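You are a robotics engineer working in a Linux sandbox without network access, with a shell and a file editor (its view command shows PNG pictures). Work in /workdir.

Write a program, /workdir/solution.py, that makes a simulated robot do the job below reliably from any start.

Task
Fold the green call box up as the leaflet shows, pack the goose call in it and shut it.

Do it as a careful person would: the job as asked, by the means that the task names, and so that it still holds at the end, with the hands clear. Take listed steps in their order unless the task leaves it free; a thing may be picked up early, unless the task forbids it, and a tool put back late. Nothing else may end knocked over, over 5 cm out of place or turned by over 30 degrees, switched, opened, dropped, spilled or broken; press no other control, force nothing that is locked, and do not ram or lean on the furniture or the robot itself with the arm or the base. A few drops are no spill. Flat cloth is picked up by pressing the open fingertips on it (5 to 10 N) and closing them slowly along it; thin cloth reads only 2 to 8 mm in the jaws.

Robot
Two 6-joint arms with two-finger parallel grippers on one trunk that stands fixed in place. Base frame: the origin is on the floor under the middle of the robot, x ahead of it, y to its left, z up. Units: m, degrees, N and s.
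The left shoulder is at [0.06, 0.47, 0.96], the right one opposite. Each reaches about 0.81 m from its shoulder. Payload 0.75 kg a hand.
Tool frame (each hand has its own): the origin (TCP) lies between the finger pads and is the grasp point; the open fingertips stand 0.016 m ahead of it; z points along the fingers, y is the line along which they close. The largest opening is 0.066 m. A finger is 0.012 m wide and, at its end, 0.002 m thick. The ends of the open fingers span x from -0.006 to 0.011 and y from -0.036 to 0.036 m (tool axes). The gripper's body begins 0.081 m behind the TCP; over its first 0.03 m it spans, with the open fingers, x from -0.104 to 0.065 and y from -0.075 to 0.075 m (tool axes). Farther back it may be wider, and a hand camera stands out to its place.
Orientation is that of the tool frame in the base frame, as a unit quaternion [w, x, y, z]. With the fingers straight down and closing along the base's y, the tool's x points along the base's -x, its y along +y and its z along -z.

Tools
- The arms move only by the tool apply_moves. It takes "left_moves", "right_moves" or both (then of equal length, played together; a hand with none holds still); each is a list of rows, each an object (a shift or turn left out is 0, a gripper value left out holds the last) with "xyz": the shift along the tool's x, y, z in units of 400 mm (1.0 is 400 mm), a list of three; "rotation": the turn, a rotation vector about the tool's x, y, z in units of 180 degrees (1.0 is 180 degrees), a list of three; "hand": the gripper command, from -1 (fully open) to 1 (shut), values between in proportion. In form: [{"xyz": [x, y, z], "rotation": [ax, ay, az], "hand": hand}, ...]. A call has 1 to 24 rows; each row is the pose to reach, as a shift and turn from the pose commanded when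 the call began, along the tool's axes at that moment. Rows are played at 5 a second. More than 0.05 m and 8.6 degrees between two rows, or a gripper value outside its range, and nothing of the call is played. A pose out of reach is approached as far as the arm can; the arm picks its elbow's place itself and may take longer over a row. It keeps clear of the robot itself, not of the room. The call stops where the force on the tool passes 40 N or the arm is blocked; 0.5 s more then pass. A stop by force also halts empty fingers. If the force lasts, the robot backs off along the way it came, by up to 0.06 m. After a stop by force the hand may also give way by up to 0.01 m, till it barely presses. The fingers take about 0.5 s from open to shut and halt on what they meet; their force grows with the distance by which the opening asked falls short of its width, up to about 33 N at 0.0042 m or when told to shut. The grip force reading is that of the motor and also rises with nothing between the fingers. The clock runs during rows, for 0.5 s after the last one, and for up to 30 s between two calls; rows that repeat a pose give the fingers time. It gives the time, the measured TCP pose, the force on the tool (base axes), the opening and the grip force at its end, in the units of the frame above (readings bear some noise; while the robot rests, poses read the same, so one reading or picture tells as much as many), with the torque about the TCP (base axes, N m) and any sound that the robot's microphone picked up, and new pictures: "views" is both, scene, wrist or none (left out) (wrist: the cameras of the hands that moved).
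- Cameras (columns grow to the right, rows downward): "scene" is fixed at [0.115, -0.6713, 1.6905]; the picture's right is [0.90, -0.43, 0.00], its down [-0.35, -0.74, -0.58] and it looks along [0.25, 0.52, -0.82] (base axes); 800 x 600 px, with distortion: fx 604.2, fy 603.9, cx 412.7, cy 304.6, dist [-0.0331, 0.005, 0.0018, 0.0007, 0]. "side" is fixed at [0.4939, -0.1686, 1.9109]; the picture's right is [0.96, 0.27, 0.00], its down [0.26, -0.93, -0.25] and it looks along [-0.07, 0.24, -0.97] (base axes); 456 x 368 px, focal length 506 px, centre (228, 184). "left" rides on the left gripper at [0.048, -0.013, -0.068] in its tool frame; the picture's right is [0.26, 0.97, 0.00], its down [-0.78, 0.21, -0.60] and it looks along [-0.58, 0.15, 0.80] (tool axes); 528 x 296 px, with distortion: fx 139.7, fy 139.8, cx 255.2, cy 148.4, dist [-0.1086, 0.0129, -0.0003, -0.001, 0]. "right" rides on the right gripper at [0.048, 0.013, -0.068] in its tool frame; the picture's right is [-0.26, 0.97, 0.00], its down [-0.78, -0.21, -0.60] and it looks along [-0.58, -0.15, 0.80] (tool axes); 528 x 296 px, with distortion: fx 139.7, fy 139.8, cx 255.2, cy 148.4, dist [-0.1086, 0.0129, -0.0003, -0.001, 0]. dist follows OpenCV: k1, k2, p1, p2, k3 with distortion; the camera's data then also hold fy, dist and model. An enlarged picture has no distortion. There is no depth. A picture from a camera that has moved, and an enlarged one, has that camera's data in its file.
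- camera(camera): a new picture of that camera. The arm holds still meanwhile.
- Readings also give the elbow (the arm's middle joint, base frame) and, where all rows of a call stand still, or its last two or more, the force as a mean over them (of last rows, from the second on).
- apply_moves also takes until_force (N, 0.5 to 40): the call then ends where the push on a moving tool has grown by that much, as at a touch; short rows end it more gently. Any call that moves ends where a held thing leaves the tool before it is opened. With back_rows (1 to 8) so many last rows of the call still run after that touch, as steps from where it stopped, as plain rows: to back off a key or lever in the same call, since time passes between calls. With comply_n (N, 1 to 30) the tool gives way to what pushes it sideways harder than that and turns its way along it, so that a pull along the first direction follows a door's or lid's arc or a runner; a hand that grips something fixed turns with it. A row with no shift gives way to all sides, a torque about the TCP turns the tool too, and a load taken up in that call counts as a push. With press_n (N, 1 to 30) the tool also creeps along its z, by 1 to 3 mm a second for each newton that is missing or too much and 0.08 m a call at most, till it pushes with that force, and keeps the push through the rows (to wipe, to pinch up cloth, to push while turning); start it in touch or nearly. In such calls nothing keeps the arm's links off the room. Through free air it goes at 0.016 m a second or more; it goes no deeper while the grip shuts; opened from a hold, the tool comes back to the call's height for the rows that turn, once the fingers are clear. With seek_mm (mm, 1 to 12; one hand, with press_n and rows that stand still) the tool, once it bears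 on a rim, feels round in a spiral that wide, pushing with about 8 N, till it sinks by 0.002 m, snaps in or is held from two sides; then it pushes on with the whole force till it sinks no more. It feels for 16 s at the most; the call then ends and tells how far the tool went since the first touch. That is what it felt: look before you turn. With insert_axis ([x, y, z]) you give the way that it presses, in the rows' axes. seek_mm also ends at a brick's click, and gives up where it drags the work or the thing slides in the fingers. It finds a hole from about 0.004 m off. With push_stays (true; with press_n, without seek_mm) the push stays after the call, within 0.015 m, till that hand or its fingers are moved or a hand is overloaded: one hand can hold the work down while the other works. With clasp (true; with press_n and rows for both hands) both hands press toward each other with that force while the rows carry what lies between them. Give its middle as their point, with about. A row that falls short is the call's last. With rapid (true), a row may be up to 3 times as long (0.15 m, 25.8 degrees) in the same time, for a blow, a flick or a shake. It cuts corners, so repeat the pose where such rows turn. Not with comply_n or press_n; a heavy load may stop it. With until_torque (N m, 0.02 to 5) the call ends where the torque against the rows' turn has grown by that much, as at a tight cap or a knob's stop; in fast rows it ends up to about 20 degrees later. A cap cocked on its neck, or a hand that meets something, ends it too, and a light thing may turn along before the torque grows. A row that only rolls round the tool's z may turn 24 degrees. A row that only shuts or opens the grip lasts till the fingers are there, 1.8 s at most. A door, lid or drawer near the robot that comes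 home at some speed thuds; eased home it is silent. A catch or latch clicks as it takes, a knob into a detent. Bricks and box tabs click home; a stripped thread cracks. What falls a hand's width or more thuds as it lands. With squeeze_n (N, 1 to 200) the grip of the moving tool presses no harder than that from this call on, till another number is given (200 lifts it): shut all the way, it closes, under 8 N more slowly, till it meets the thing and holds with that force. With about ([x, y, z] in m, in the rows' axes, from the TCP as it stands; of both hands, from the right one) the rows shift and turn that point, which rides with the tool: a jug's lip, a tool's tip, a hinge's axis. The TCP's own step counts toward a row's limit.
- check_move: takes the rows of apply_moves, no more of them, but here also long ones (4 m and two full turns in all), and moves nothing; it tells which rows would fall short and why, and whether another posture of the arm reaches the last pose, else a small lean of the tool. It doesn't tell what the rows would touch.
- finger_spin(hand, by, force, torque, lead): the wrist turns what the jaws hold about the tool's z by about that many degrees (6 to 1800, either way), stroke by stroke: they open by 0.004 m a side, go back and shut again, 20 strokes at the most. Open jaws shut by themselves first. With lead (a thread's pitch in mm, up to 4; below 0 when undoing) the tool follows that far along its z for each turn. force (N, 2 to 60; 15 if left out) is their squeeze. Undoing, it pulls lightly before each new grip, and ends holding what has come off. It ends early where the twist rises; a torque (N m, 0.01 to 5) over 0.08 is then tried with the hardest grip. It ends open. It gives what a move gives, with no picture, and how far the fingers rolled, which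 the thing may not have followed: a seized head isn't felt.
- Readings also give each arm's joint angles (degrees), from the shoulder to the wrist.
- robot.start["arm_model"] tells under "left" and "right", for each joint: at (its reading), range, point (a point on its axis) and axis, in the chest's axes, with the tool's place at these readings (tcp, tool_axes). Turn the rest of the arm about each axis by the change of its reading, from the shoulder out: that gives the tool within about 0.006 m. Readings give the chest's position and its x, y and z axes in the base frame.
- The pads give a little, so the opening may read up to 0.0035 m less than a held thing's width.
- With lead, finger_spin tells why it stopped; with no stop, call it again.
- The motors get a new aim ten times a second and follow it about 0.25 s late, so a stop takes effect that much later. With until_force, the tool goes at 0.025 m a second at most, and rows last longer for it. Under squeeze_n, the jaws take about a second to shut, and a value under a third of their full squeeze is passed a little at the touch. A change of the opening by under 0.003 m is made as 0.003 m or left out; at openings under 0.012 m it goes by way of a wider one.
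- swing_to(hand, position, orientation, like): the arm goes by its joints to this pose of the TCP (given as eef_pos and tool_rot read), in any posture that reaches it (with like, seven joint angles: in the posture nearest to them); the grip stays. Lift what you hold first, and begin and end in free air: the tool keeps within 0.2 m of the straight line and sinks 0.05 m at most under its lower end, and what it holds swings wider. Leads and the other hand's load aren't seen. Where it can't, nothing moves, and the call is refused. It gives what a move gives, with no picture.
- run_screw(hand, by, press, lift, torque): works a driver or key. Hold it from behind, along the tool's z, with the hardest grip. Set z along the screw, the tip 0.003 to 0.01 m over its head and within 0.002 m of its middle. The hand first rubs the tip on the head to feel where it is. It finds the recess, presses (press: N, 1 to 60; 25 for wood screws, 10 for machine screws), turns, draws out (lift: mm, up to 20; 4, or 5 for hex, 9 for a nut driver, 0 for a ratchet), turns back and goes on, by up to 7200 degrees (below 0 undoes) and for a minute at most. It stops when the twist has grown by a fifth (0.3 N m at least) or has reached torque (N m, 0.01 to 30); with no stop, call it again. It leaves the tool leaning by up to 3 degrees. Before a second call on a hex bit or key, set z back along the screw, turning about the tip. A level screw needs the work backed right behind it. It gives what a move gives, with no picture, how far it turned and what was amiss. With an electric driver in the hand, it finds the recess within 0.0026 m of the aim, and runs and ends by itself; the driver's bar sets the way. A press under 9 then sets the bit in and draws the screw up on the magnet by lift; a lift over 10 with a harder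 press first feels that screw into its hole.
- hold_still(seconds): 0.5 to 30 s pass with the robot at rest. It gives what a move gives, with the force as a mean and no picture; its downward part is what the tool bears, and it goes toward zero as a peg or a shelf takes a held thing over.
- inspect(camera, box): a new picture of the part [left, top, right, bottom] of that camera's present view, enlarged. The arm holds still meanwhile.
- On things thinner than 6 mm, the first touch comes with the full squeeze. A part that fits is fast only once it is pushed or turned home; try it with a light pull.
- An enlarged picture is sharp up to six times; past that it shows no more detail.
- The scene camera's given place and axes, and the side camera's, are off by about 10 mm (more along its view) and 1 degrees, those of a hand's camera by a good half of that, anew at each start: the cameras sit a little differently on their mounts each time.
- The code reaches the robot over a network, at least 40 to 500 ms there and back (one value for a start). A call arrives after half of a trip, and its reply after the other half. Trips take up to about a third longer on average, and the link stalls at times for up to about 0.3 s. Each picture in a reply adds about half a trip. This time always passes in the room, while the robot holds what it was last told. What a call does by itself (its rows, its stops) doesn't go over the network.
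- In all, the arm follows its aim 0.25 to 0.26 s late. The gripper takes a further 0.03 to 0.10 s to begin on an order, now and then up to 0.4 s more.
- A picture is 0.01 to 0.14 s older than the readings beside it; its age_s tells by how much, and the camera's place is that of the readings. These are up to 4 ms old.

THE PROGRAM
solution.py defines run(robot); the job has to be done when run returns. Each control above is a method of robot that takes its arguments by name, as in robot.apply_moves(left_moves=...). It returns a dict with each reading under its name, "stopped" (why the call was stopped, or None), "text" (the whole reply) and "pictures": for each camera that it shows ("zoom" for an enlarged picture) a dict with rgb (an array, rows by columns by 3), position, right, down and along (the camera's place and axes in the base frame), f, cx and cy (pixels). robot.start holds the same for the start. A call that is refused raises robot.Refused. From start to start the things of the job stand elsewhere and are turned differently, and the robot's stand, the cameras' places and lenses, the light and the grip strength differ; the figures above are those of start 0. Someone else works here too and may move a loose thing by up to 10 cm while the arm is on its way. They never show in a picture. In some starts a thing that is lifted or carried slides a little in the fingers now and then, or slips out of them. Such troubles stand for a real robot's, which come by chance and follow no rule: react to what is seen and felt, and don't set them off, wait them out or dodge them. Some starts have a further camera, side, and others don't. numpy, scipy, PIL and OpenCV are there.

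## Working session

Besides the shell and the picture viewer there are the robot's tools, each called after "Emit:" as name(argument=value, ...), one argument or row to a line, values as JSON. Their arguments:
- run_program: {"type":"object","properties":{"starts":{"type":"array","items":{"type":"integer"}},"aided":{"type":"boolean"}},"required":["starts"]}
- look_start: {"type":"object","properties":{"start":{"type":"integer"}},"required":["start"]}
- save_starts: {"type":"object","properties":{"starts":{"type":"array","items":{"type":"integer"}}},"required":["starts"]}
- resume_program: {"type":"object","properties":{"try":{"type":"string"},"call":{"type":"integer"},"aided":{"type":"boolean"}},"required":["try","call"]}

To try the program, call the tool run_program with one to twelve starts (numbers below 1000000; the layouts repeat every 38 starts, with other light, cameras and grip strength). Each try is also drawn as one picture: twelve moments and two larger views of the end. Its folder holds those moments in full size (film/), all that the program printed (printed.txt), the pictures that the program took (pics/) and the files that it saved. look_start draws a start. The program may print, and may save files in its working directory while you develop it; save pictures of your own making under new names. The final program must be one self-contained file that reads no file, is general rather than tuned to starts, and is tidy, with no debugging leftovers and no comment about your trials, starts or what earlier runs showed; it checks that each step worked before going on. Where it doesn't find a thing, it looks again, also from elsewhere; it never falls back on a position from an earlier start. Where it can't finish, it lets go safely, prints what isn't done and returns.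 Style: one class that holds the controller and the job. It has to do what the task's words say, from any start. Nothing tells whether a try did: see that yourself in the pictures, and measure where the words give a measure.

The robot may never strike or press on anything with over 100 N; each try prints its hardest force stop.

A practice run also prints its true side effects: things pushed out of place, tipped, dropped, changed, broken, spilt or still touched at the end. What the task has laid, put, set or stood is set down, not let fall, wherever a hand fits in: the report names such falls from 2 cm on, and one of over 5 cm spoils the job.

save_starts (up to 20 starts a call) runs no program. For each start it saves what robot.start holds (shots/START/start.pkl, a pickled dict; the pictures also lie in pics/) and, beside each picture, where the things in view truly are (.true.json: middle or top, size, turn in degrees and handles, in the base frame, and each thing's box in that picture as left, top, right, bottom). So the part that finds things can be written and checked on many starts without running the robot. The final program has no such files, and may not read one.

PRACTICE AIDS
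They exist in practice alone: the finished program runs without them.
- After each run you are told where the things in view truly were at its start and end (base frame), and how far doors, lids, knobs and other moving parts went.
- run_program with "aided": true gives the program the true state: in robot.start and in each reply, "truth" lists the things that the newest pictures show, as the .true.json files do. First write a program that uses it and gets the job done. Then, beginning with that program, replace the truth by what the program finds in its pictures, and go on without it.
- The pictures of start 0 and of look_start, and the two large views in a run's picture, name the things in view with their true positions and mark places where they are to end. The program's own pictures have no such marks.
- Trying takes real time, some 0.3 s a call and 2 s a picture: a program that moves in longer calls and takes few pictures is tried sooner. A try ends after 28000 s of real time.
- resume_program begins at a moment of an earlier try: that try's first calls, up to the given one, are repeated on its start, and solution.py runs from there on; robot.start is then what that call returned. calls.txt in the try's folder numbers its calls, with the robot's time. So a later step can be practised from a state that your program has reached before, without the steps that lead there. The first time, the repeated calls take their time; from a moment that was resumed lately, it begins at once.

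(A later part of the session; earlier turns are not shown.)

```bash
cd /workdir && cat src/b_eyes.py dev/dry.py dev/jq.py dev/o.sh dev/tile.py
```

```text
# A picture: the camera's place, axes and lens, and how green, light and orange each pixel is beside the table.
View = namedtuple('View', 'p R lens green light orange')


def view_of(picture):
    rgb = cv2.GaussianBlur(np.asarray(picture['rgb'], np.float32), (0, 0), 0.6)
    least = rgb.min(axis=2)
    r, g, b = np.moveaxis(rgb / np.median(rgb[least >= np.percentile(least, 85)], axis=0), 2, 0)
    dist = picture.get('dist')
    lens = (picture['f'], picture.get('fy', picture['f']), picture['cx'] - 0.5, picture['cy'] - 0.5,
            *(np.zeros(5) if dist is None else dist))
    orange = np.minimum((r - b) / (r + 0.1) - 0.24, (r - g) / (r + 0.1) - 0.03)
    return View(1000 * np.array(picture['position']), np.column_stack([picture[k] for k in ('right', 'down', 'along')]),
                lens, g - 0.7 * r - 0.3 * b, (r + g + b) / 3, orange)


def project(view, points):
    """The pixels of points; those outside the lens's field land far off the picture."""
    fx, fy, cx, cy, k1, k2, p1, p2, k3 = view.lens
    x, y, z = np.moveaxis((points - view.p) @ view.R, -1, 0)
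    z = np.maximum(z, np.hypot(x, y) / 4 + 1e-6)
    x, y = x / z, y / z
    r = x * x + y * y
    grow = 1 + r * (k1 + r * (k2 + r * k3)) if k2 > 0 else 1 + np.minimum(r, 1) * (k1 + np.minimum(r, 1) * k2)
    return np.stack([fx * (x * grow + 2 * p1 * x * y + p2 * (r + 2 * x * x)) + cx,
                     fy * (y * grow + p1 * (r + 2 * y * y) + 2 * p2 * x * y) + cy], -1)


def outward(view, points, directions):
    """The pixels of points on an outline, and the outline's normals there."""
    pixels = project(view, points)
    way = project(view, points + directions) - pixels
    return pixels, way[:, ::-1] * [1, -1] / (np.linalg.norm(way, axis=1)[:, None] + 1e-9)


def sample(image, pixels, outside=0.0):
    return map_coordinates(image, [pixels[..., 1], pixels[..., 0]], order=1, cval=outside)


def evidence(view):
    """1 where a pixel shows card, -1 where it shows what lies behind, 0 where the dark robot may hide either."""
    return np.where(view.green > 0.1, 1, np.where(view.light > 0.45, -1, 0)).astype(np.float32)


def seen_side(view, points, normals):
    return points + 1.5 * normals * np.sign(((view.p - points) * normals).sum(axis=1))[:, None]


def silhouette(shape, pixels):
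    mask = np.zeros(shape, np.uint8)
    for panel in range(len(RIMS)):
        cv2.fillPoly(mask, [np.round(16 * pixels[OWNER == panel]).astype(np.int32)], 1, shift=4)
    return mask


def search(views, box, span, turn):
    """The place and yaw, up to `span` and `turn` from those given, at which the box covers the most green."""
    place, steps = placement(box)[0], np.arange(-span - 300, span + 301, 5.0)
    grid = place + np.stack(np.meshgrid(steps, steps, 0), -1)[:, :, 0]
    maps = [sample(evidence(view), project(view, grid)) for view in views]

    def match(yaw):
        points, score = folded({**box, 'yaw': yaw})[0], 0
        for view, seen in zip(views, maps):
            shadow = view.p + (points - view.p) * (view.p[2] - place[2]) / np.maximum(view.p[2] - points[:, 2:], 20)
            score += cv2.matchTemplate(seen, np.float32(silhouette((121, 121), (shadow - place)[:, :2] / 5 + 60)), cv2.TM_CCORR)
        _, best, _, at = cv2.minMaxLoc(score)
        return best, *(place[:2] + 5 * np.array(at) - span), wrap(yaw)

    _, x, y, yaw = max(map(match, box['yaw'] + np.arange(-turn, turn + 1, 4)))
    return {**box, 'x': x, 'y': y, 'yaw': yaw}


def overlap(views, maps, box):
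    """How well the box's silhouette covers the green and keeps off the rest, as an area at the box (mm2)."""
    points, _, normals = folded(box)
    return sum(m[silhouette(m.shape, project(view, seen_side(view, points, normals))) > 0].sum()
               * (np.linalg.norm(placement(box)[0] - view.p) / view.lens[0])**2 for view, m in zip(views, maps))


def settle(views, box, loose):
    """Vary the loose values one by one, each by up to its allowance, for the best overlap."""
    maps = [evidence(view) for view in views]
    for share in (1, 0.3):
        for name, allowance in loose.items():
            trials = [{**box, name: box[name] + share * allowance * t} for t in np.linspace(-1, 1, 9)]
            scores = [overlap(views, maps, trial) for trial in trials] - 150 * np.abs(np.linspace(-1, 1, 9))
            box = trials[np.argmax(scores)]
    return box


def edges(view, box, reach):
    """Where the card's outline shows against something light, within `reach` pixels of where it is expected.

    Gives the rim points' numbers, the pixels found and the outline's normals there, and how many were looked for.
    """
    points, directions, normals = folded(box)
    points = seen_side(view, points, normals)
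    pixels, out = outward(view, points, directions)
    mask = silhouette(view.green.shape, pixels).astype(np.float32)
    before, after = (sample(mask, pixels[:, None] + s * np.array([2, 3.5, 5])[:, None] * out[:, None], 0.5).mean(axis=1)
                     for s in (-1, 1))
    chosen = np.flatnonzero((np.abs(before - after) > 0.9) & (RIM[:, 6] == 0))
    out, offsets = (out * np.sign(before - after)[:, None])[chosen], np.arange(-reach - 4, reach + 4.1, 0.5)
    lines = pixels[chosen, None] + offsets[:, None] * out[:, None]
    found, hidden = [], 0
    for i, n, green, light in zip(chosen, out, sample(view.green, lines, np.nan), sample(view.light, lines)):
        middle = len(offsets) // 2
        hidden += not (green[middle + 6] > 0.1 or light[middle + 6] > 0.45)
        fall = np.nan_to_num(green[5:-11] - green[11:-5]) * (light[14:-2] > 0.45) * (1 - 0.3 * np.abs(offsets[8:-8]) / reach)
        j = fall.argmax() + 8
        high, low = green[j - 8:j - 4].mean(), green[j + 5:j + 9].mean()
        if fall.max() > 0.06 and high - low > 0.09 and low < 0.08:
            share = np.clip((green[j - 5:j + 6] - low) / (high - low), -0.2, 1.2)
            found.append([i, *(pixels[i] + (offsets[j - 5] - 0.25 + 0.5 * share.sum()) * n), *n])
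    found = np.array(found).reshape(-1, 5)
    return found[:, 0].astype(int), found[:, 1:3], found[:, 3:], len(chosen) - hidden


def fit(views, box, loose, reaches=(10, 6, 3, 2)):
    """Fit the loose values to the card's outline in all views.

    Gives the state, the share of the outline in sight that agrees with it, and how sure each value is.
    """
    names, allowance = list(loose), np.array(list(loose.values()), float)
    x = np.zeros(len(names))

    def state(x):
        return {**box, **{name: box[name] + change for name, change in zip(names, x * allowance)}}

    def misses(x):
        points, _, normals = folded(state(x))
        return np.concatenate([((project(view, seen_side(view, points[i], normals[i])) - pixels) * out).sum(axis=1)
                               for view, (i, pixels, out, _) in zip(views, found)])

    for reach in reaches:
        found = [edges(view, state(x), reach) for view in views]
        miss = misses(x)
        slope = np.column_stack([(misses(x + 0.001 * e) - miss) / 0.001 for e in np.eye(len(x))])
        step = np.zeros(len(x))
        for _ in range(8):
            weight = 1 / ((reach / 3)**2 + (miss + slope @ step)**2) / 3
            sureness = slope.T @ (weight[:, None] * slope) + np.eye(len(x))
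            step = -np.linalg.solve(sureness, slope.T @ (weight * miss) + x)
        x = x + step
    agreed = (np.abs(misses(x)) < 1.5).sum() / max(30, sum(f[3] for f in found))
    return state(x), agreed, dict(zip(names, allowance * np.sqrt(np.diag(np.linalg.inv(sureness)))))


def calls_in(view):
    """Every orange patch of the call's size in a view, as its misfit, centre and heading."""
    grid = np.stack(np.meshgrid(np.arange(120, 820, 2.0), np.arange(-620, 520, 2.0), TABLE + 16), -1)[:, :, 0]
    pixels, disc = project(view, grid), cv2.getStructuringElement(cv2.MORPH_ELLIPSE, (7, 7))
    light = sample(view.light, pixels)
    mask = cv2.morphologyEx(np.uint8((sample(view.orange, pixels) > 0) & (light > 0.13)), cv2.MORPH_CLOSE, disc)
    clear = (light > 0.3) | (sample(view.green, pixels) > 0.06)
    found = []
    for contour in cv2.findContours(mask, cv2.RETR_EXTERNAL, cv2.CHAIN_APPROX_SIMPLE)[0]:
        if not 400 < cv2.contourArea(contour) < 2500:
            continue
        patch = cv2.drawContours(np.zeros_like(mask), [contour], 0, 1, -1)
        points = grid[patch > 0]
        axes = np.linalg.eigh(np.cov(points[:, :2].T))[1]
        low, high = np.percentile(points[:, :2] @ axes, (0.5, 99.5), axis=0)
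        centre = np.r_[axes @ (low + high) / 2, TABLE + 16]
        slant = np.abs((view.p - centre)[:2] @ axes) / (view.p - centre)[2]
        misfit = np.abs(high - low - [32 * np.hypot(1, slant[0]), 128 + 22 * slant[1]]).sum()
        around = cv2.dilate(patch, disc, iterations=2) > cv2.dilate(patch, disc)
        found.append((misfit + 60 * (1 - clear[around].mean()) + 5 * slant.sum(), centre,
                      np.degrees(np.arctan2(axes[1, 1], axes[0, 1]))))
    return found


def mounted(camera, mount, joints):
    """The place and axes of a camera: a hand's camera rides on the tool."""
    tcp, tool = forward(camera, joints) if camera in HANDS else (np.zeros(3), np.eye(3))
    return tcp + tool @ mount[0], tool @ mount[1]


def on_fingers(views, mount):
    """The mount of a hand's camera, shifted so that the open fingers show where they do in all its views."""
    points, directions = np.moveaxis(np.array(
        [(start + t * np.array(way), -s * sense * np.array(way)) for s in (1, -1) for start, way, sense, steps in (
            ((-1.5, 33 * s, 16), (-0.338, 0.089 * s, -1), 1, range(3, 28, 2)),
            ((8.2, 35.1 * s, 16), (0.203, 0.428 * s, -1), -1, range(3, 28, 2)),
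            ((0, 33 * s, 16), (1, 0, 0), -1, range(1, 6))) for t in steps]), 1, 0)
    view, light = views[0]._replace(p=mount[0], R=mount[1]), np.percentile([v.light for v in views], 80, axis=0)
    for reach in (14, 8, 4, 2):
        pixels, out = outward(view, points, directions)
        lines = pixels[:, None] + np.arange(-reach, reach + 0.1, 0.25)[:, None] * out[:, None]
        rise = sample(light, lines + out[:, None]) - sample(light, lines - out[:, None])
        found = lines[np.arange(len(lines)), rise.argmax(axis=1)]
        view = view._replace(p=least_squares(lambda p: ((project(view._replace(p=p), points) - found) * out).sum(axis=1),
                                             view.p, loss='soft_l1', f_scale=0.5).x)
    return view.p, view.R


def adjust(box, shots, offset, mount):
    """The blank's place, the joints' offsets and the cameras' mounts that best explain all shots of the blank.

    A hand's camera may only swivel about the fingertips. Also gives by how many pixels the worst shot is still off.
    """
    def moved(camera, d):
        (p, R), tips = mount[camera], np.array([2.5, 0, 16])
        if camera in HANDS:
            return tips + turn_by(0.4 * d[3:]) @ (p - tips) + 0.15 * d[:3], turn_by(0.4 * d[3:]) @ R
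        return p + 12 * d[:3], turn_by(d[3:]) @ R

    def unpack(x):
        return ({**box, 'x': box['x'] + 50 * x[0], 'y': box['y'] + 50 * x[1], 'yaw': box['yaw'] + 10 * x[2]},
                {h: offset[h] + 4 * d for h, d in zip(HANDS, x[3:15].reshape(2, 6))},
                {camera: moved(camera, d) for camera, d in zip(mount, x[15:].reshape(-1, 6))})

    def misses(x):
        blank, offsets, mounts = unpack(x)
        points, _, normals = folded(blank)
        for camera, q, view, (i, pixels, out, _) in shots:
            p, R = mounted(camera, mounts[camera], q + offsets[camera] if camera in HANDS else None)
            view = view._replace(p=p, R=R)
            yield ((project(view, seen_side(view, points[i], normals[i])) - pixels) * out).sum(axis=1)

    x = least_squares(lambda x: np.concatenate([*(m / 2 for m in misses(x)), x]), np.zeros(15 + 6 * len(mount)),
                      loss='soft_l1', ftol=1e-5).x
    return *unpack(x), max(np.median(np.abs(m)) for m in misses(x))
# dry run of solution.py on a kinematic stand-in: reach, joint limits, clearances to table, deck and the other hand
import sys,pickle,numpy as np,os
from scipy.spatial import cKDTree
start=pickle.load(open('shots/%s/start.pkl'%(sys.argv[1] if len(sys.argv)>1 else 8),'rb'))
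import json; start['truth']=[t for c in start['pictures'] for t in json.load(open('shots/%s/pics/000_%s.true.json'%(sys.argv[1] if len(sys.argv)>1 else 8,c)))['things']]
src=open('solution.py').read(); os.makedirs('/tmp/dry',exist_ok=True); os.chdir('/tmp/dry'); G={}; exec(src,G); G['DRY']=True; G['say']=lambda *a:print(*a) if a[0]=='==' else None
globals().update({k:G[k] for k in 'forward inverse linkage turn_by Rotation LIMITS HANDS Dev'.split()})
def boxpts(x,y,z,d=8):
    g=np.stack(np.meshgrid(*[np.linspace(a,b,max(2,int(abs(b-a)/d)+1)) for a,b in(x,y,z)]),-1).reshape(-1,3); return g
def hand_pts(h,gap):
    P=[boxpts((-20,20),(-75,75),(-70,-95)),boxpts((20,35),(-40,40),(-90,-95)),boxpts((-30,25),(-28,28),(-95,-165)),boxpts((-104,-60),(-22,22),(-92,-130)),boxpts((-60,-30),(-15,15),(-110,-130)),
       boxpts((45,65),np.array([-23,-3])*(1 if h=='left' else -1),(-68,-88)),boxpts((-35,35),(-35,35),(-165,-235),12)]
    F=[]
    for t in np.arange(8,88,6):
        w=min(6+.34*t,27); a=.09*t; b=min(2+.37*t,24)
        for s in(1,-1): F+=[[2.5+x,s*(gap/2+y),16-t] for x in(-w,0,w) for y in(a,b)]
    return np.vstack(P),np.array(F)
class Fake:
    class Refused(Exception): pass
    def __init__(s):
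        s.start=start; s.t=0; s.n=0; s.q={h:np.delete(np.array(start[h+'_joint angles']),2) for h in HANDS}; s.gap={h:66. for h in HANDS}; s.dev=None
    def state(s):
        r=dict(stopped=None,text='',time=s.t,pictures={},truth=start['truth'])
        for h in HANDS:
            p,R=forward(h,s.q[h]); x=Rotation.from_matrix(R).as_quat()
            r.update({h+'_eef_pos':p/1000,h+'_tool_rot':[x[3],*x[:3]],h+'_joint angles':np.insert(s.q[h],2,0),h+'_finger_gap':max(s.gap[h],3)/1000,h+'_wrist_force':np.zeros(3),h+'_gripper_force':0})
        return r
    def hold_still(s,seconds): s.t+=seconds; s.n+=1; return s.state()
    def camera(s,**k): s.n+=1; return s.state()
    inspect=swing_to=camera
    def apply_moves(s,**k):
        s.n+=1; rows={h:k[h+'_moves'] for h in HANDS if h+'_moves' in k}; base={h:forward(h,s.q[h]) for h in rows}; worst={}
        def note(key,v,lim):
            if v<lim: worst[key]=min(worst.get(key,1e9),v)
        N=len(next(iter(rows.values())))
        for i in range(N):
            for h in rows:
                r=rows[h][i]; p,R=base[h]; q=inverse(h,p+R@np.array(r['xyz'])*400,R@turn_by(np.array(r['rotation'])*180),s.q[h])
                if q is None: note(h+' unreachable',0,1); continue
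                note(h+' jump',-np.abs(q-s.q[h]).max(),-20); s.q[h]=q; s.gap[h]=33*(1-r['hand'])
                m=np.minimum(q-LIMITS[0],LIMITS[1]-q); note('%s limit j%d'%(h,m.argmin()),m.min(),6); note(h+' singular',abs(q[4]),14)
            W={}
            for h in HANDS:
                q=s.q[h]+s.dev.offset[h]; p,R,pts,_=linkage(h,q); B,F=hand_pts(h,s.gap[h]); B=p+B@R.T; F=p+F@R.T; W[h]=np.vstack([B,F])
                if h in rows:
                    note(h+' table',B[:,2].min()-740,5); X=W[h]; note(h+' deck',np.maximum(X[:,0]-180,X[:,2]-835).min(),15)
            if s.travelling:
                P=G['folded'](s.dev.box)[0]; M=np.array([P[G['OWNER']==k].mean(0) for k in range(len(G['RIMS']))])[G['OWNER']]; P=np.vstack([P+t*(M-P) for t in (0,.2,.4,.6,.8)])
                for h in rows: note(h+' box',cKDTree(P).query(W[h],distance_upper_bound=40)[0].min(),18)
            note('hands',cKDTree(W['left']).query(W['right'],distance_upper_bound=40)[0].min(),22)
        s.t+=.2*N+.7
        if worst: print('  #%d'%s.dev.n,[fr.name+':%d'%fr.lineno for fr in __import__('traceback').extract_stack() if fr.filename=='<string>' and fr.name not in('call','play','move','travel','run','<lambda>')][-1:],{a:round(float(b)) for a,b in worst.items()})
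        return s.state()
f=Fake(); init=Dev.__init__
def init2(s,robot):
    init(s,robot); f.dev=s
    if G.get('STATE'):
        for h in HANDS: f.q[h]=inverse(h,*s.command[h],np.array([45,30,100,0,120,0.])); f.gap[h]=s.goal[h].gap
        s.reply=f.state()
    else: s.T=G['truth_of'](start); tb(s); s.callat=[np.array(s.T['goose call']['centre'])*1000,s.T['goose call']['yaw']]
tb=Dev.true_box; Dev.__init__=init2; Dev.true_box=lambda s:None
Dev.miss=lambda s,h:np.zeros(3); Dev.view=lambda s,c:None; G['on_fingers']=lambda v,m:m
G['search']=lambda v,b,*a:dict(f.dev.box); G['fit']=lambda v,b,l,*a,**k:(b,1,dict.fromkeys(l,0)); G['edges']=lambda *a:None; G['adjust']=lambda b,sh,o,m:(b,o,m,0); G['settle']=lambda v,b,l:b
G['calls_in']=lambda v:[(0,*getattr(f.dev,'callat',(G['PARK'],90)))]
rc=Dev.release_call
def rel(s): s.callat=(G['PARK'],90); rc(s)
Dev.release_call=rel
gp=Dev.gap; Dev.gap=lambda s,h:31 if sys._getframe(1).f_code.co_name=='take_call' else gp(s,h)
tr=Dev.travel; f.travelling=False
def trav(s,**k):
    f.travelling=True; r=tr(s,**k); f.travelling=False; return r
Dev.travel=trav
G['run'](f); print('time %.0f calls %d'%(f.t,f.n))
exec(open('/workdir/dev/lib.py').read())
run=sorted(glob.glob('runs/'+sys.argv[1]+'*'))[0]; L=pickle.load(open(run+'/log.pkl','rb'))
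for n,name,k,r,cmd,goal,*_ in L:
    if int(sys.argv[2])<=n<=int(sys.argv[3]) and 'left_eef_pos' in r:
        for h in HANDS:
            if len(sys.argv)>4 and h[0]!=sys.argv[4]: continue
            q=np.delete(np.array(r[h+'_joint angles']),2); c=inverse(h,*cmd[h],q)
            print(n,h,'q',q,'q-cmd',q-c,'F',np.array(r[h+'_wrist_force']),'T',r[h+'_torque'],'gap',r[h+'_finger_gap'],r[h+'_gripper_force'],'goalgap %.0f'%goal[h][2])
#!/bin/bash
# show the newest run's log (from a mark on) and tile its zooms
d=$(ls -d runs/* | tail -1); echo $d; tail -n ${1:-200} $d/out.txt; grep -A12 Traceback $d/printed.txt
ls $d/pics/*zoom*.png >/dev/null 2>&1 && python3 dev/tile.py /tmp/t.png ${2:-2} ${3:-600} $d/pics/*zoom*.png
import sys,cv2,numpy as np
# tile.py out cols width files...
out,cols,w=sys.argv[1],int(sys.argv[2]),int(sys.argv[3]); ims=[]
gam=1.0; fs=sys.argv[4:]
if fs[0].startswith('g='): gam=float(fs[0][2:]); fs=fs[1:]
for f in fs:
    im=cv2.imread(f); h=int(im.shape[0]*w/im.shape[1]); im=cv2.resize(im,(w,h),interpolation=cv2.INTER_AREA if w<im.shape[1] else cv2.INTER_CUBIC)
    im=(255*(im/255.)**gam).astype(np.uint8)
    cv2.putText(im,f.split('/')[-1][:-4],(3,14),0,.5,(0,0,255),1); ims.append(im)
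H=max(i.shape[0] for i in ims); ims=[np.vstack([i,np.zeros((H-i.shape[0],w,3),np.uint8)]) for i in ims]
while len(ims)%cols: ims.append(np.zeros_like(ims[0]))
cv2.imwrite(out,np.vstack([np.hstack(ims[i:i+cols]) for i in range(0,len(ims),cols)]))
```

```bash
cd /workdir && ls runs | tail -20 && dev/sum.sh 052 && grep -n "RES\|==" runs/054_start1/out.txt
```

```text
044_start8
045_start8
046_start8
047_start0
047_start19
047_start36
047_start8
048_start12
048_start2
048_start21
048_start36
049_start21
050_start12
051_start21
052_start1
052_start3
052_start5
052_start7
053_start3
054_start1
runs/052_start1
  cal 44 box=(288,68,741,-6) call=(491,-181,756,-64)
  parked 54 call=(577,-277,756,-90)
  turned 80 box=(337,56,742,92) #62stop
  loose 116 box=(340,55,742,93) F=15 Lid=7
  front 125 box=(341,55,741,93) F=147 Lfe=-25 Rfe=-25
  lid 131 box=(341,55,741,92) B=21 Lid=27
  both 133 box=(341,54,741,91) B=140 Lid=-28 T=5 Lbe=-4 Rbe=-4
  walls 141 box=(341,53,741,92) F=89 B=85 Lid=-6 Lfe=-15 Rfe=-15 Lbe=-8 Rbe=-8
  faced 150 box=(385,0,741,1) look0.83
  earsL 174 box=(386,-1,741,0) F=73 B=70 Lfe=103 Lbe=98
  earsR 198 Rfe=103 Rbe=97
  sideL 227 box=(401,2,741,-9) F=88 B=85 Lfe=90 Lbe=93 Li=62 Lo=52 Lt=48 look0.88
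  sideR 252 box=(399,1,741,11) Rt=93 Rfe=89 Ro=90 Rbe=89 Lo=46 Ri=86 #242click look0.94{'righttop':(72,93,6),'rightinner':(118,86,6)}
  held 260 box=(354,19,742,0) B=89 Lo=42
  wingL 267 box=(340,12,742,7) Lw=10
  flap 274 box=(348,17,745,0,4) T=69
  wings 289 box=(337,39,741,0) T=57 Rw=87 look0.80{'leftwing':(143,10,2),'righttop':(73,93,3),'rightinner':(117,87,3)}
  packed 304 box=(336,38,741,0) call=(353,40,759,-89) T=52 look0.71{'leftwing':(139,10,2),'righttop':(74,93,3),'rightinner':(116,87,3)}
  shut 331 box=(327,37,741,3) call=(345,31,759,-93) Lid=89 T=90 Lfe=140 Lbe=139 Li=77 Lw=-53 #318stop look1.09{'leftfrontear':(89,140,4),'leftbackear':(90,139,4),'leftinner':(66,77,3),'leftwing':(139,-53,4),'righttop':(73,95,3),'rightinner':(116,84,3)}
  END 
runs/052_start3
  cal 44 box=(311,82,742,23) call=(415,-133,757,36,1)
  parked 54 box=(312,80,742,23) call=(576,-273,756,88)
  turned 68 box=(330,62,742,90)
  END box=(335,58,742,91)
<run_path>.Trouble: no fingertip gets under the blank
runs/052_start5
  cal 44 box=(363,3,741,6) call=(444,-218,756,47)
  parked 54 box=(363,3,742,6) call=(574,-275,756,91)
  turned 77 box=(336,51,742,93)
  END box=(342,47,742,94) #117stop
<run_path>.Trouble: no fingertip gets under the blank
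runs/052_start7
  cal 44 box=(353,168,741,16) call=(483,-144,756,145)
  parked 54 call=(580,-274,756,90)
  turned 77 box=(336,60,742,93)
  END box=(343,53,742,93)
<run_path>.Trouble: no fingertip gets under the blank
17:== rolledleft call 214 t=442
20:RES 8 ['', ''] [93.5, 68.8] 8.9
24:RES 11 ['', ''] [88.7, 75.7] 11.8
28:RES 14 ['', ''] [76.4, 94.2] 13.7
32:RES 18 ['', ''] [70.2, 109.9] 16.4
36:RES 22 ['', ''] [70.6, 109.5] 20.9
40:RES 27 ['', 'click'] [80.8, 99.7] 24.8
48:== sideL call 241 t=482
61:== rolledright call 253 t=510
64:RES 8 ['', ''] [96.3, 65.1] 8.9
68:RES 11 ['', ''] [80.5, 87.8] 11.9
75:RES 14 ['', 'click'] [80.3, 100.1] 20.8
83:== sideR call 274 t=541
```

View /workdir/start0/pics/000_scene.png

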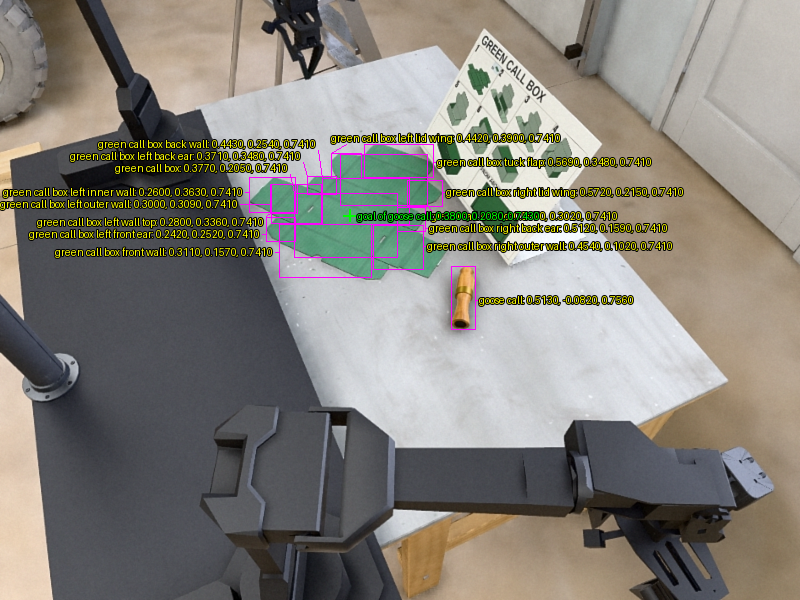

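```bash
cd /workdir && cat runs/054_start1/out.txt | cut -c1-260
```

```text
#199 L[-53 382 205] e[-1 1 1] R[-51 41 100] e[1 1 -1] | B=70 F=73 Lbe=98 Lfe=103 Lid=-5 Rbe=97 Rfe=103 T=5 box=(386,-1,741,0) call=(577,-277,756,-90)
#200 R[-51 40 32] e[0 0 -2] g1.7 | B=71 F=89 box=(385,-1,742,0)
#201 R[-50 40 35] e[1 0 0] g1.7 | F=88 box=(401,0,743,-11,2)
#202 L[3 265 70] e[-0 -0 0] g0.0 | box=(401,0,744,-11,2)
#203 L[4 256 17] e[1 1 -1] g0.0 R[-53 49 44] e[-1 0 -2] g1.7 | F=89 Ro=13 box=(397,-2,763,-10,13)
#204 L[3 205 17] e[0 0 -1] g0.0 |
#205 R[-51 42 32] e[0 2 -1] g1.7 F[5 -8 17] | F=90 Li=6 Lo=13 Lt=7 Ro=1 Rt=1 box=(399,-2,742,-12)
#206 L[2 119 103] e[-0 -3 1] | Lo=74
#207 L[6 56 82] e[3 2 1] | Lfe=105 Li=10 Lo=91 Lt=60
#208 R[-51 40 100] e[1 0 0] | Lt=59 Ro=0 box=(398,-4,741,-11)
#209 R[-9 125 113] e[1 -0 3] g0.0 | Li=9 Lt=58 box=(398,-6,741,-11)
#210 R[24 77 71] e[0 1 -1] g0.0 |
#211 R[5 73 49] e[-6 -3 -1] g0.0 | B=92 Lfe=103 Li=8 Lt=57 Rbe=106 box=(399,-7,741,-10)
#212 L[6 54 53] e[3 1 -1] | B=91 Li=38 Lw=-2 Lo=89 Lt=81 Rbe=105 box=(399,-8,741,-10)
#213 L[5 61 38] e[1 -0 1] | Lbe=94 Lfe=92 Li=54 Lo=88 Lt=90 box=(400,-8,741,-10)
#214 L[2 69 30] e[-1 -4 3] | Lbe=90 Lfe=90 Li=67 Lo=89 Lt=95 box=(400,-7,741,-10)
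== rolledleft call 214 t=442
#215 L[1 92 31] e[-4 -3 1] g21.5 F[11 -11 -8] | Lbe=89 Li=68 Lt=94 Rbe=89 Ro=1 box=(402,4,743,-10,1)
#216 L[3 92 22] e[-2 -3 4] g23.2 F[-7 4 20] | Li=69 Rbe=87 box=(402,4,741,-10)
RES 8 ['', ''] [93.5, 68.8] 8.9
#217 L[3 91 32] e[-2 -4 2] | Li=73 Lt=90 Rbe=90 Ro=3 box=(402,5,746,-10,3)
#218 L[4 92 33] e[-1 -3 3] g21.5 | Li=75 Lt=89 box=(403,5,747,-10,3)
#219 L[2 94 21] e[-3 -1 3] g22.0 F[-10 6 26] | Li=76 Lw=-1 Rbe=85 Ro=1 box=(402,6,741,-9)
RES 11 ['', ''] [88.7, 75.7] 11.8
#220 L[5 95 30] e[1 -0 -0] | Li=86 Lt=81 Rbe=87 Ro=3 box=(404,6,746,-10,3)
#221 L[6 95 31] e[2 0 1] g17.7 | Li=90 Lt=79 box=(405,6,746,-10,3)
#222 L[4 97 19] e[-1 2 1] g17.1 F[-6 4 26] | Li=94 Lt=76 Rbe=83 Ro=1 box=(403,6,741,-10)
RES 14 ['', ''] [76.4, 94.2] 13.7
#223 L[6 97 29] e[1 2 -1] | Li=101 Lt=72 Rbe=86 Ro=3 box=(404,6,747,-10,3)
#224 L[8 99 31] e[3 4 1] g8.7 | Lbe=90 Li=111 Lo=90 Lt=69 Rbe=87 Ro=4 box=(405,6,748,-10,4)
#225 L[5 100 14] e[0 5 -4] g9.0 F[-3 2 28] | Li=110 Lt=70 Rbe=83 Ro=1 box=(403,5,741,-9)
RES 18 ['', ''] [70.2, 109.9] 16.4
#226 L[8 96 32] e[3 1 2] | Li=106 Lt=69 Rbe=89 Rfe=104 Ro=5 box=(405,5,750,-10,5)
#227 L[8 97 32] e[3 2 2] g9.0 | Li=110 Lt=70 Rbe=90 Rfe=105 box=(404,4,751,-9,5)
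#228 L[1 101 14] e[-4 5 -4] g8.7 F[-6 4 34] | Lt=71 Rbe=82 Rfe=103 Ro=1 box=(401,6,741,-7)
RES 22 ['', ''] [70.6, 109.5] 20.9
#229 L[7 97 27] e[2 2 -3] | Li=103 Lt=76 Rbe=88 Rfe=107 Ro=4 box=(403,5,748,-8,4)
#230 L[7 97 28] e[2 2 -2] g8.7 | F=91 Li=104 Rbe=90 Rfe=109 box=(403,4,749,-8,4)
#231 L[3 99 12] e[-2 4 -6] g8.7 F[-3 2 37] | Li=100 Lt=81 Rbe=84 Rfe=103 Ro=1 box=(400,5,741,-7) heard: click
RES 27 ['', 'click'] [80.8, 99.7] 24.8
#232 L[7 96 100] e[2 0 0] | Li=98 Lt=82 Lid=-8 Rbe=86 Ro=0 box=(401,3,742,-7)
#233 R[-9 124 111] e[1 -1 1] g0.0 | Lid=-7 box=(401,3,741,-7)
#234 L[-2 82 73] e[3 -0 -1] g0.0 |
#235 L[-3 82 64] e[2 -0 -1] g0.0 | Li=86 Lt=94 box=(401,3,742,-7)
#236 L[-6 111 109] e[-1 1 -1] g0.0 | Li=85 Ro=1 Rt=0 box=(396,13,741,-8)
#237 L[-54 167 200] e[0 0 0] R[32 277 200] e[0 0 0] |
  look 0.89 [1.0 -1.4 0.1] {'left top': (26, 94, 6), 'left inner': (114, 85, 31), 'right front ear': (117, 103, 4), 'right back ear': (101, 86, 3)}
== sideL call 241 t=482
#242 L[-50 39 101] e[1 -1 1] R[-3 397 205] e[1 1 1] |
#243 L[-53 40 31] e[-1 0 -2] g1.7 | F=90 Ro=0 box=(395,13,742,-8)
#244 L[-52 38 35] e[-1 -2 -0] g1.7 | box=(399,-2,745,10)
#245 R[3 265 73] e[0 0 3] g0.0 |
#246 L[-54 48 43] e[-3 -1 -2] g1.7 R[2 256 16] e[-1 1 -2] g0.0 | box=(396,2,763,10,13)
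#247 R[2 206 17] e[-1 1 -1] g0.0 | box=(396,3,763,10,13)
#248 L[-51 42 31] e[1 2 -2] g1.7 | F=91 Ri=6 Ro=12 Rt=7 box=(400,3,742,11)
#249 R[3 118 102] e[1 -4 1] | F=90 Rbe=88 Ro=74
#250 R[7 56 81] e[3 2 0] | Li=86 Rbe=94 Ri=11 Ro=90 Rt=60
#251 R[5 54 53] e[1 1 -1] | Rfe=105 Ri=16 Rt=96 box=(400,3,741,11)
#252 R[5 62 36] e[2 1 -1] | Rfe=96 Ri=43 Rt=99
#253 R[6 71 27] e[3 -1 0] | Rfe=94 Ri=60
== rolledright call 253 t=510
#254 R[2 86 28] e[-3 -9 -2] g22.3 F[10 -11 -10] | Rbe=89 Rfe=89 Ri=65 Ro=89 Rt=97 box=(399,2,742,11,1)
#255 R[3 86 25] e[-2 -9 7] g22.6 F[-5 0 21] | Rt=96 box=(399,2,741,11)
RES 8 ['', ''] [96.3, 65.1] 8.9
#256 R[1 87 27] e[-4 -8 -3] | F=91 Ri=73 Rt=90 box=(398,1,743,10,2)
#257 R[1 88 28] e[-4 -7 -2] g18.6 | B=90 Ri=84 Rt=83
#258 R[4 89 22] e[-1 -6 4] g18.6 F[-10 5 26] | F=90 Ri=88 Rt=80 box=(398,1,741,10)
RES 11 ['', ''] [80.5, 87.8] 11.9
#259 R[2 91 24] e[-2 -4 -5] | F=91 Ri=102 Ro=90 Rt=72 box=(398,1,743,10,2) stopped in row 2 (right hand): the held thing left the tool; the commanded pose is now the measured one
#260 |
#261 |
#262 L[-53 41 31] e[-1 1 -2] g2.0 F[-4 6 18] | Rt=71
#263 R[2 93 25] e[-3 -2 -5] g8.4 F[12 -12 -8] | Rbe=90 Rfe=90 Ri=110 Rt=70
#264 R[4 93 22] e[-2 -2 4] g8.4 F[-13 10 32] | F=90 Lt=93 Ri=100 Rt=80 box=(398,1,741,10) heard: click
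RES 14 ['', 'click'] [80.3, 100.1] 20.8
#265 R[5 95 102] e[0 0 2] | Lid=-6 Ri=97 Rt=83 box=(398,1,742,10)
#266 R[-3 81 71] e[2 -1 -3] g0.0 |
#267 R[-4 82 64] e[1 -0 -1] g0.0 | Ri=85 Rt=94 box=(398,1,741,10)
#268 R[-4 111 108] e[1 1 -2] g0.0 | Rbe=89 Rfe=89 box=(398,0,742,10)
#269 L[-51 39 102] e[1 -1 2] | Rfe=90 box=(398,0,741,10)
#270 L[32 236 199] e[-0 1 -1] R[-52 209 198] e[2 1 -2] |
  look 0.93 [1.5 -0.4 0.7] {'left top': (28, 93, 3), 'left inner': (114, 86, 4), 'right top': (82, 94, 7), 'right inner': (75, 85, 37)}
== sideR call 274 t=541
```

```bash
cd /workdir && cat runs/053_start3/out.txt | cut -c1-220 | head -90
```

```text
#69 L[13 -19 59] e[-2 3 -1] R[-135 23 71] e[-0 1 1] | box=(330,62,742,90) call=(576,-273,756,88)
#70 L[14 -19 15] e[-1 3 -0] |
#71 L[15 -18 6] e[0 4 0] | box=(330,62,741,90)
#72 R[-118 36 6] e[-1 -3 -2] |
#73 R[-118 36 0] e[-1 -3 -0] |
#74 R[-111 29 3] e[1 -3 -0] | F=3 box=(331,62,741,90)
#75 R[-111 29 5] e[0 -3 -3] | F=4
#76 R[-111 29 9] e[-0 -3 -3] | F=8
#77 R[-111 29 13] e[-1 -3 -4] | F=11
#78 R[-110 29 15] e[-1 -3 -5] | F=14
RES 10 15 0 3:3 s0.5 v29 f6.5 | 7:4 s0.5 v29 f5.0 | 11:8 s0.5 v29 f4.7 | 15:11 s0.8 v29 f4.3 | 19:14 s0.6 v29 f4.5
#79 R[-137 65 13] e[-2 3 3] | F=0
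#80 R[-118 37 4] e[-1 -1 -3] |
#81 R[-118 37 0] e[-1 -2 -0] |
#82 R[-111 31 3] e[1 -1 -1] | F=2
#83 R[-111 32 7] e[1 -1 -1] | F=6
#84 R[-111 31 10] e[0 -1 -2] | F=9
#85 R[-110 31 13] e[0 -1 -3] | F=12
#86 R[-110 32 16] e[-0 -0 -4] | F=15
RES 15 15 0 3:2 s0.6 v31 f7.8 | 7:6 s0.8 v32 f6.1 | 11:9 s0.8 v31 f6.6 | 15:12 s0.9 v31 f5.9 | 19:15 s0.7 v32 f5.5
#87 R[-136 62 11] e[-1 0 0] | F=0
#88 R[-120 35 4] e[-3 -4 -3] |
#89 R[-120 36 -0] e[-2 -3 -1] |
#90 R[-111 31 5] e[1 -1 1] | F=2
#91 R[-111 31 7] e[1 -1 -1] | F=4
#92 R[-90 16 21] e[20 -16 9] | F=2
RES 10 7 0 3:2 s2.7 v31 f6.3 | 7:4 s2.6 v31 f4.9 | 11:2 s19.5 v16 f0.0
#93 R[-137 62 7] e[-2 -1 1] |
#94 R[-118 37 4] e[-0 -2 -3] |
#95 R[-118 37 0] e[-1 -2 -0] |
#96 R[-111 31 7] e[1 -1 3] | F=7
#97 R[-111 31 9] e[1 -1 1] | F=9 box=(332,62,741,90)
#98 R[-110 31 12] e[1 -1 -0] | F=12
#99 R[-110 31 14] e[1 -1 -2] | F=14
#100 R[-109 31 18] e[0 -1 -2] | F=18
#101 R[-108 31 21] e[-0 -1 -3] | F=22
#102 R[-107 31 24] e[-1 -1 -4] | F=24
#103 R[-105 31 28] e[-1 -1 -4] | F=28
#104 R[-104 31 30] e[-2 -1 -5] | F=31
#105 R[-102 31 32] e[-3 -1 -6] | F=33
#106 R[-100 31 35] e[-4 -1 -7] | F=37
RES 15 15 0.5 3:7 s-0.5 v31 f7.0 | 7:9 s-0.7 v31 f5.3 | 11:12 s-0.6 v31 f5.9 | 15:14 s-0.6 v31 f5.6 | 19:18 s-0.7 v31 f5.2 | 23:22 s-0.9 v31 f5.1 | 27:24 s-0.6 v31 f5.6 | 31:28 s-0.7 v31 f5.5 | 35:31 s-0.6 v31 f4.8 | 39:
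#107 R[-136 63 24] e[-1 1 1] | F=14
```

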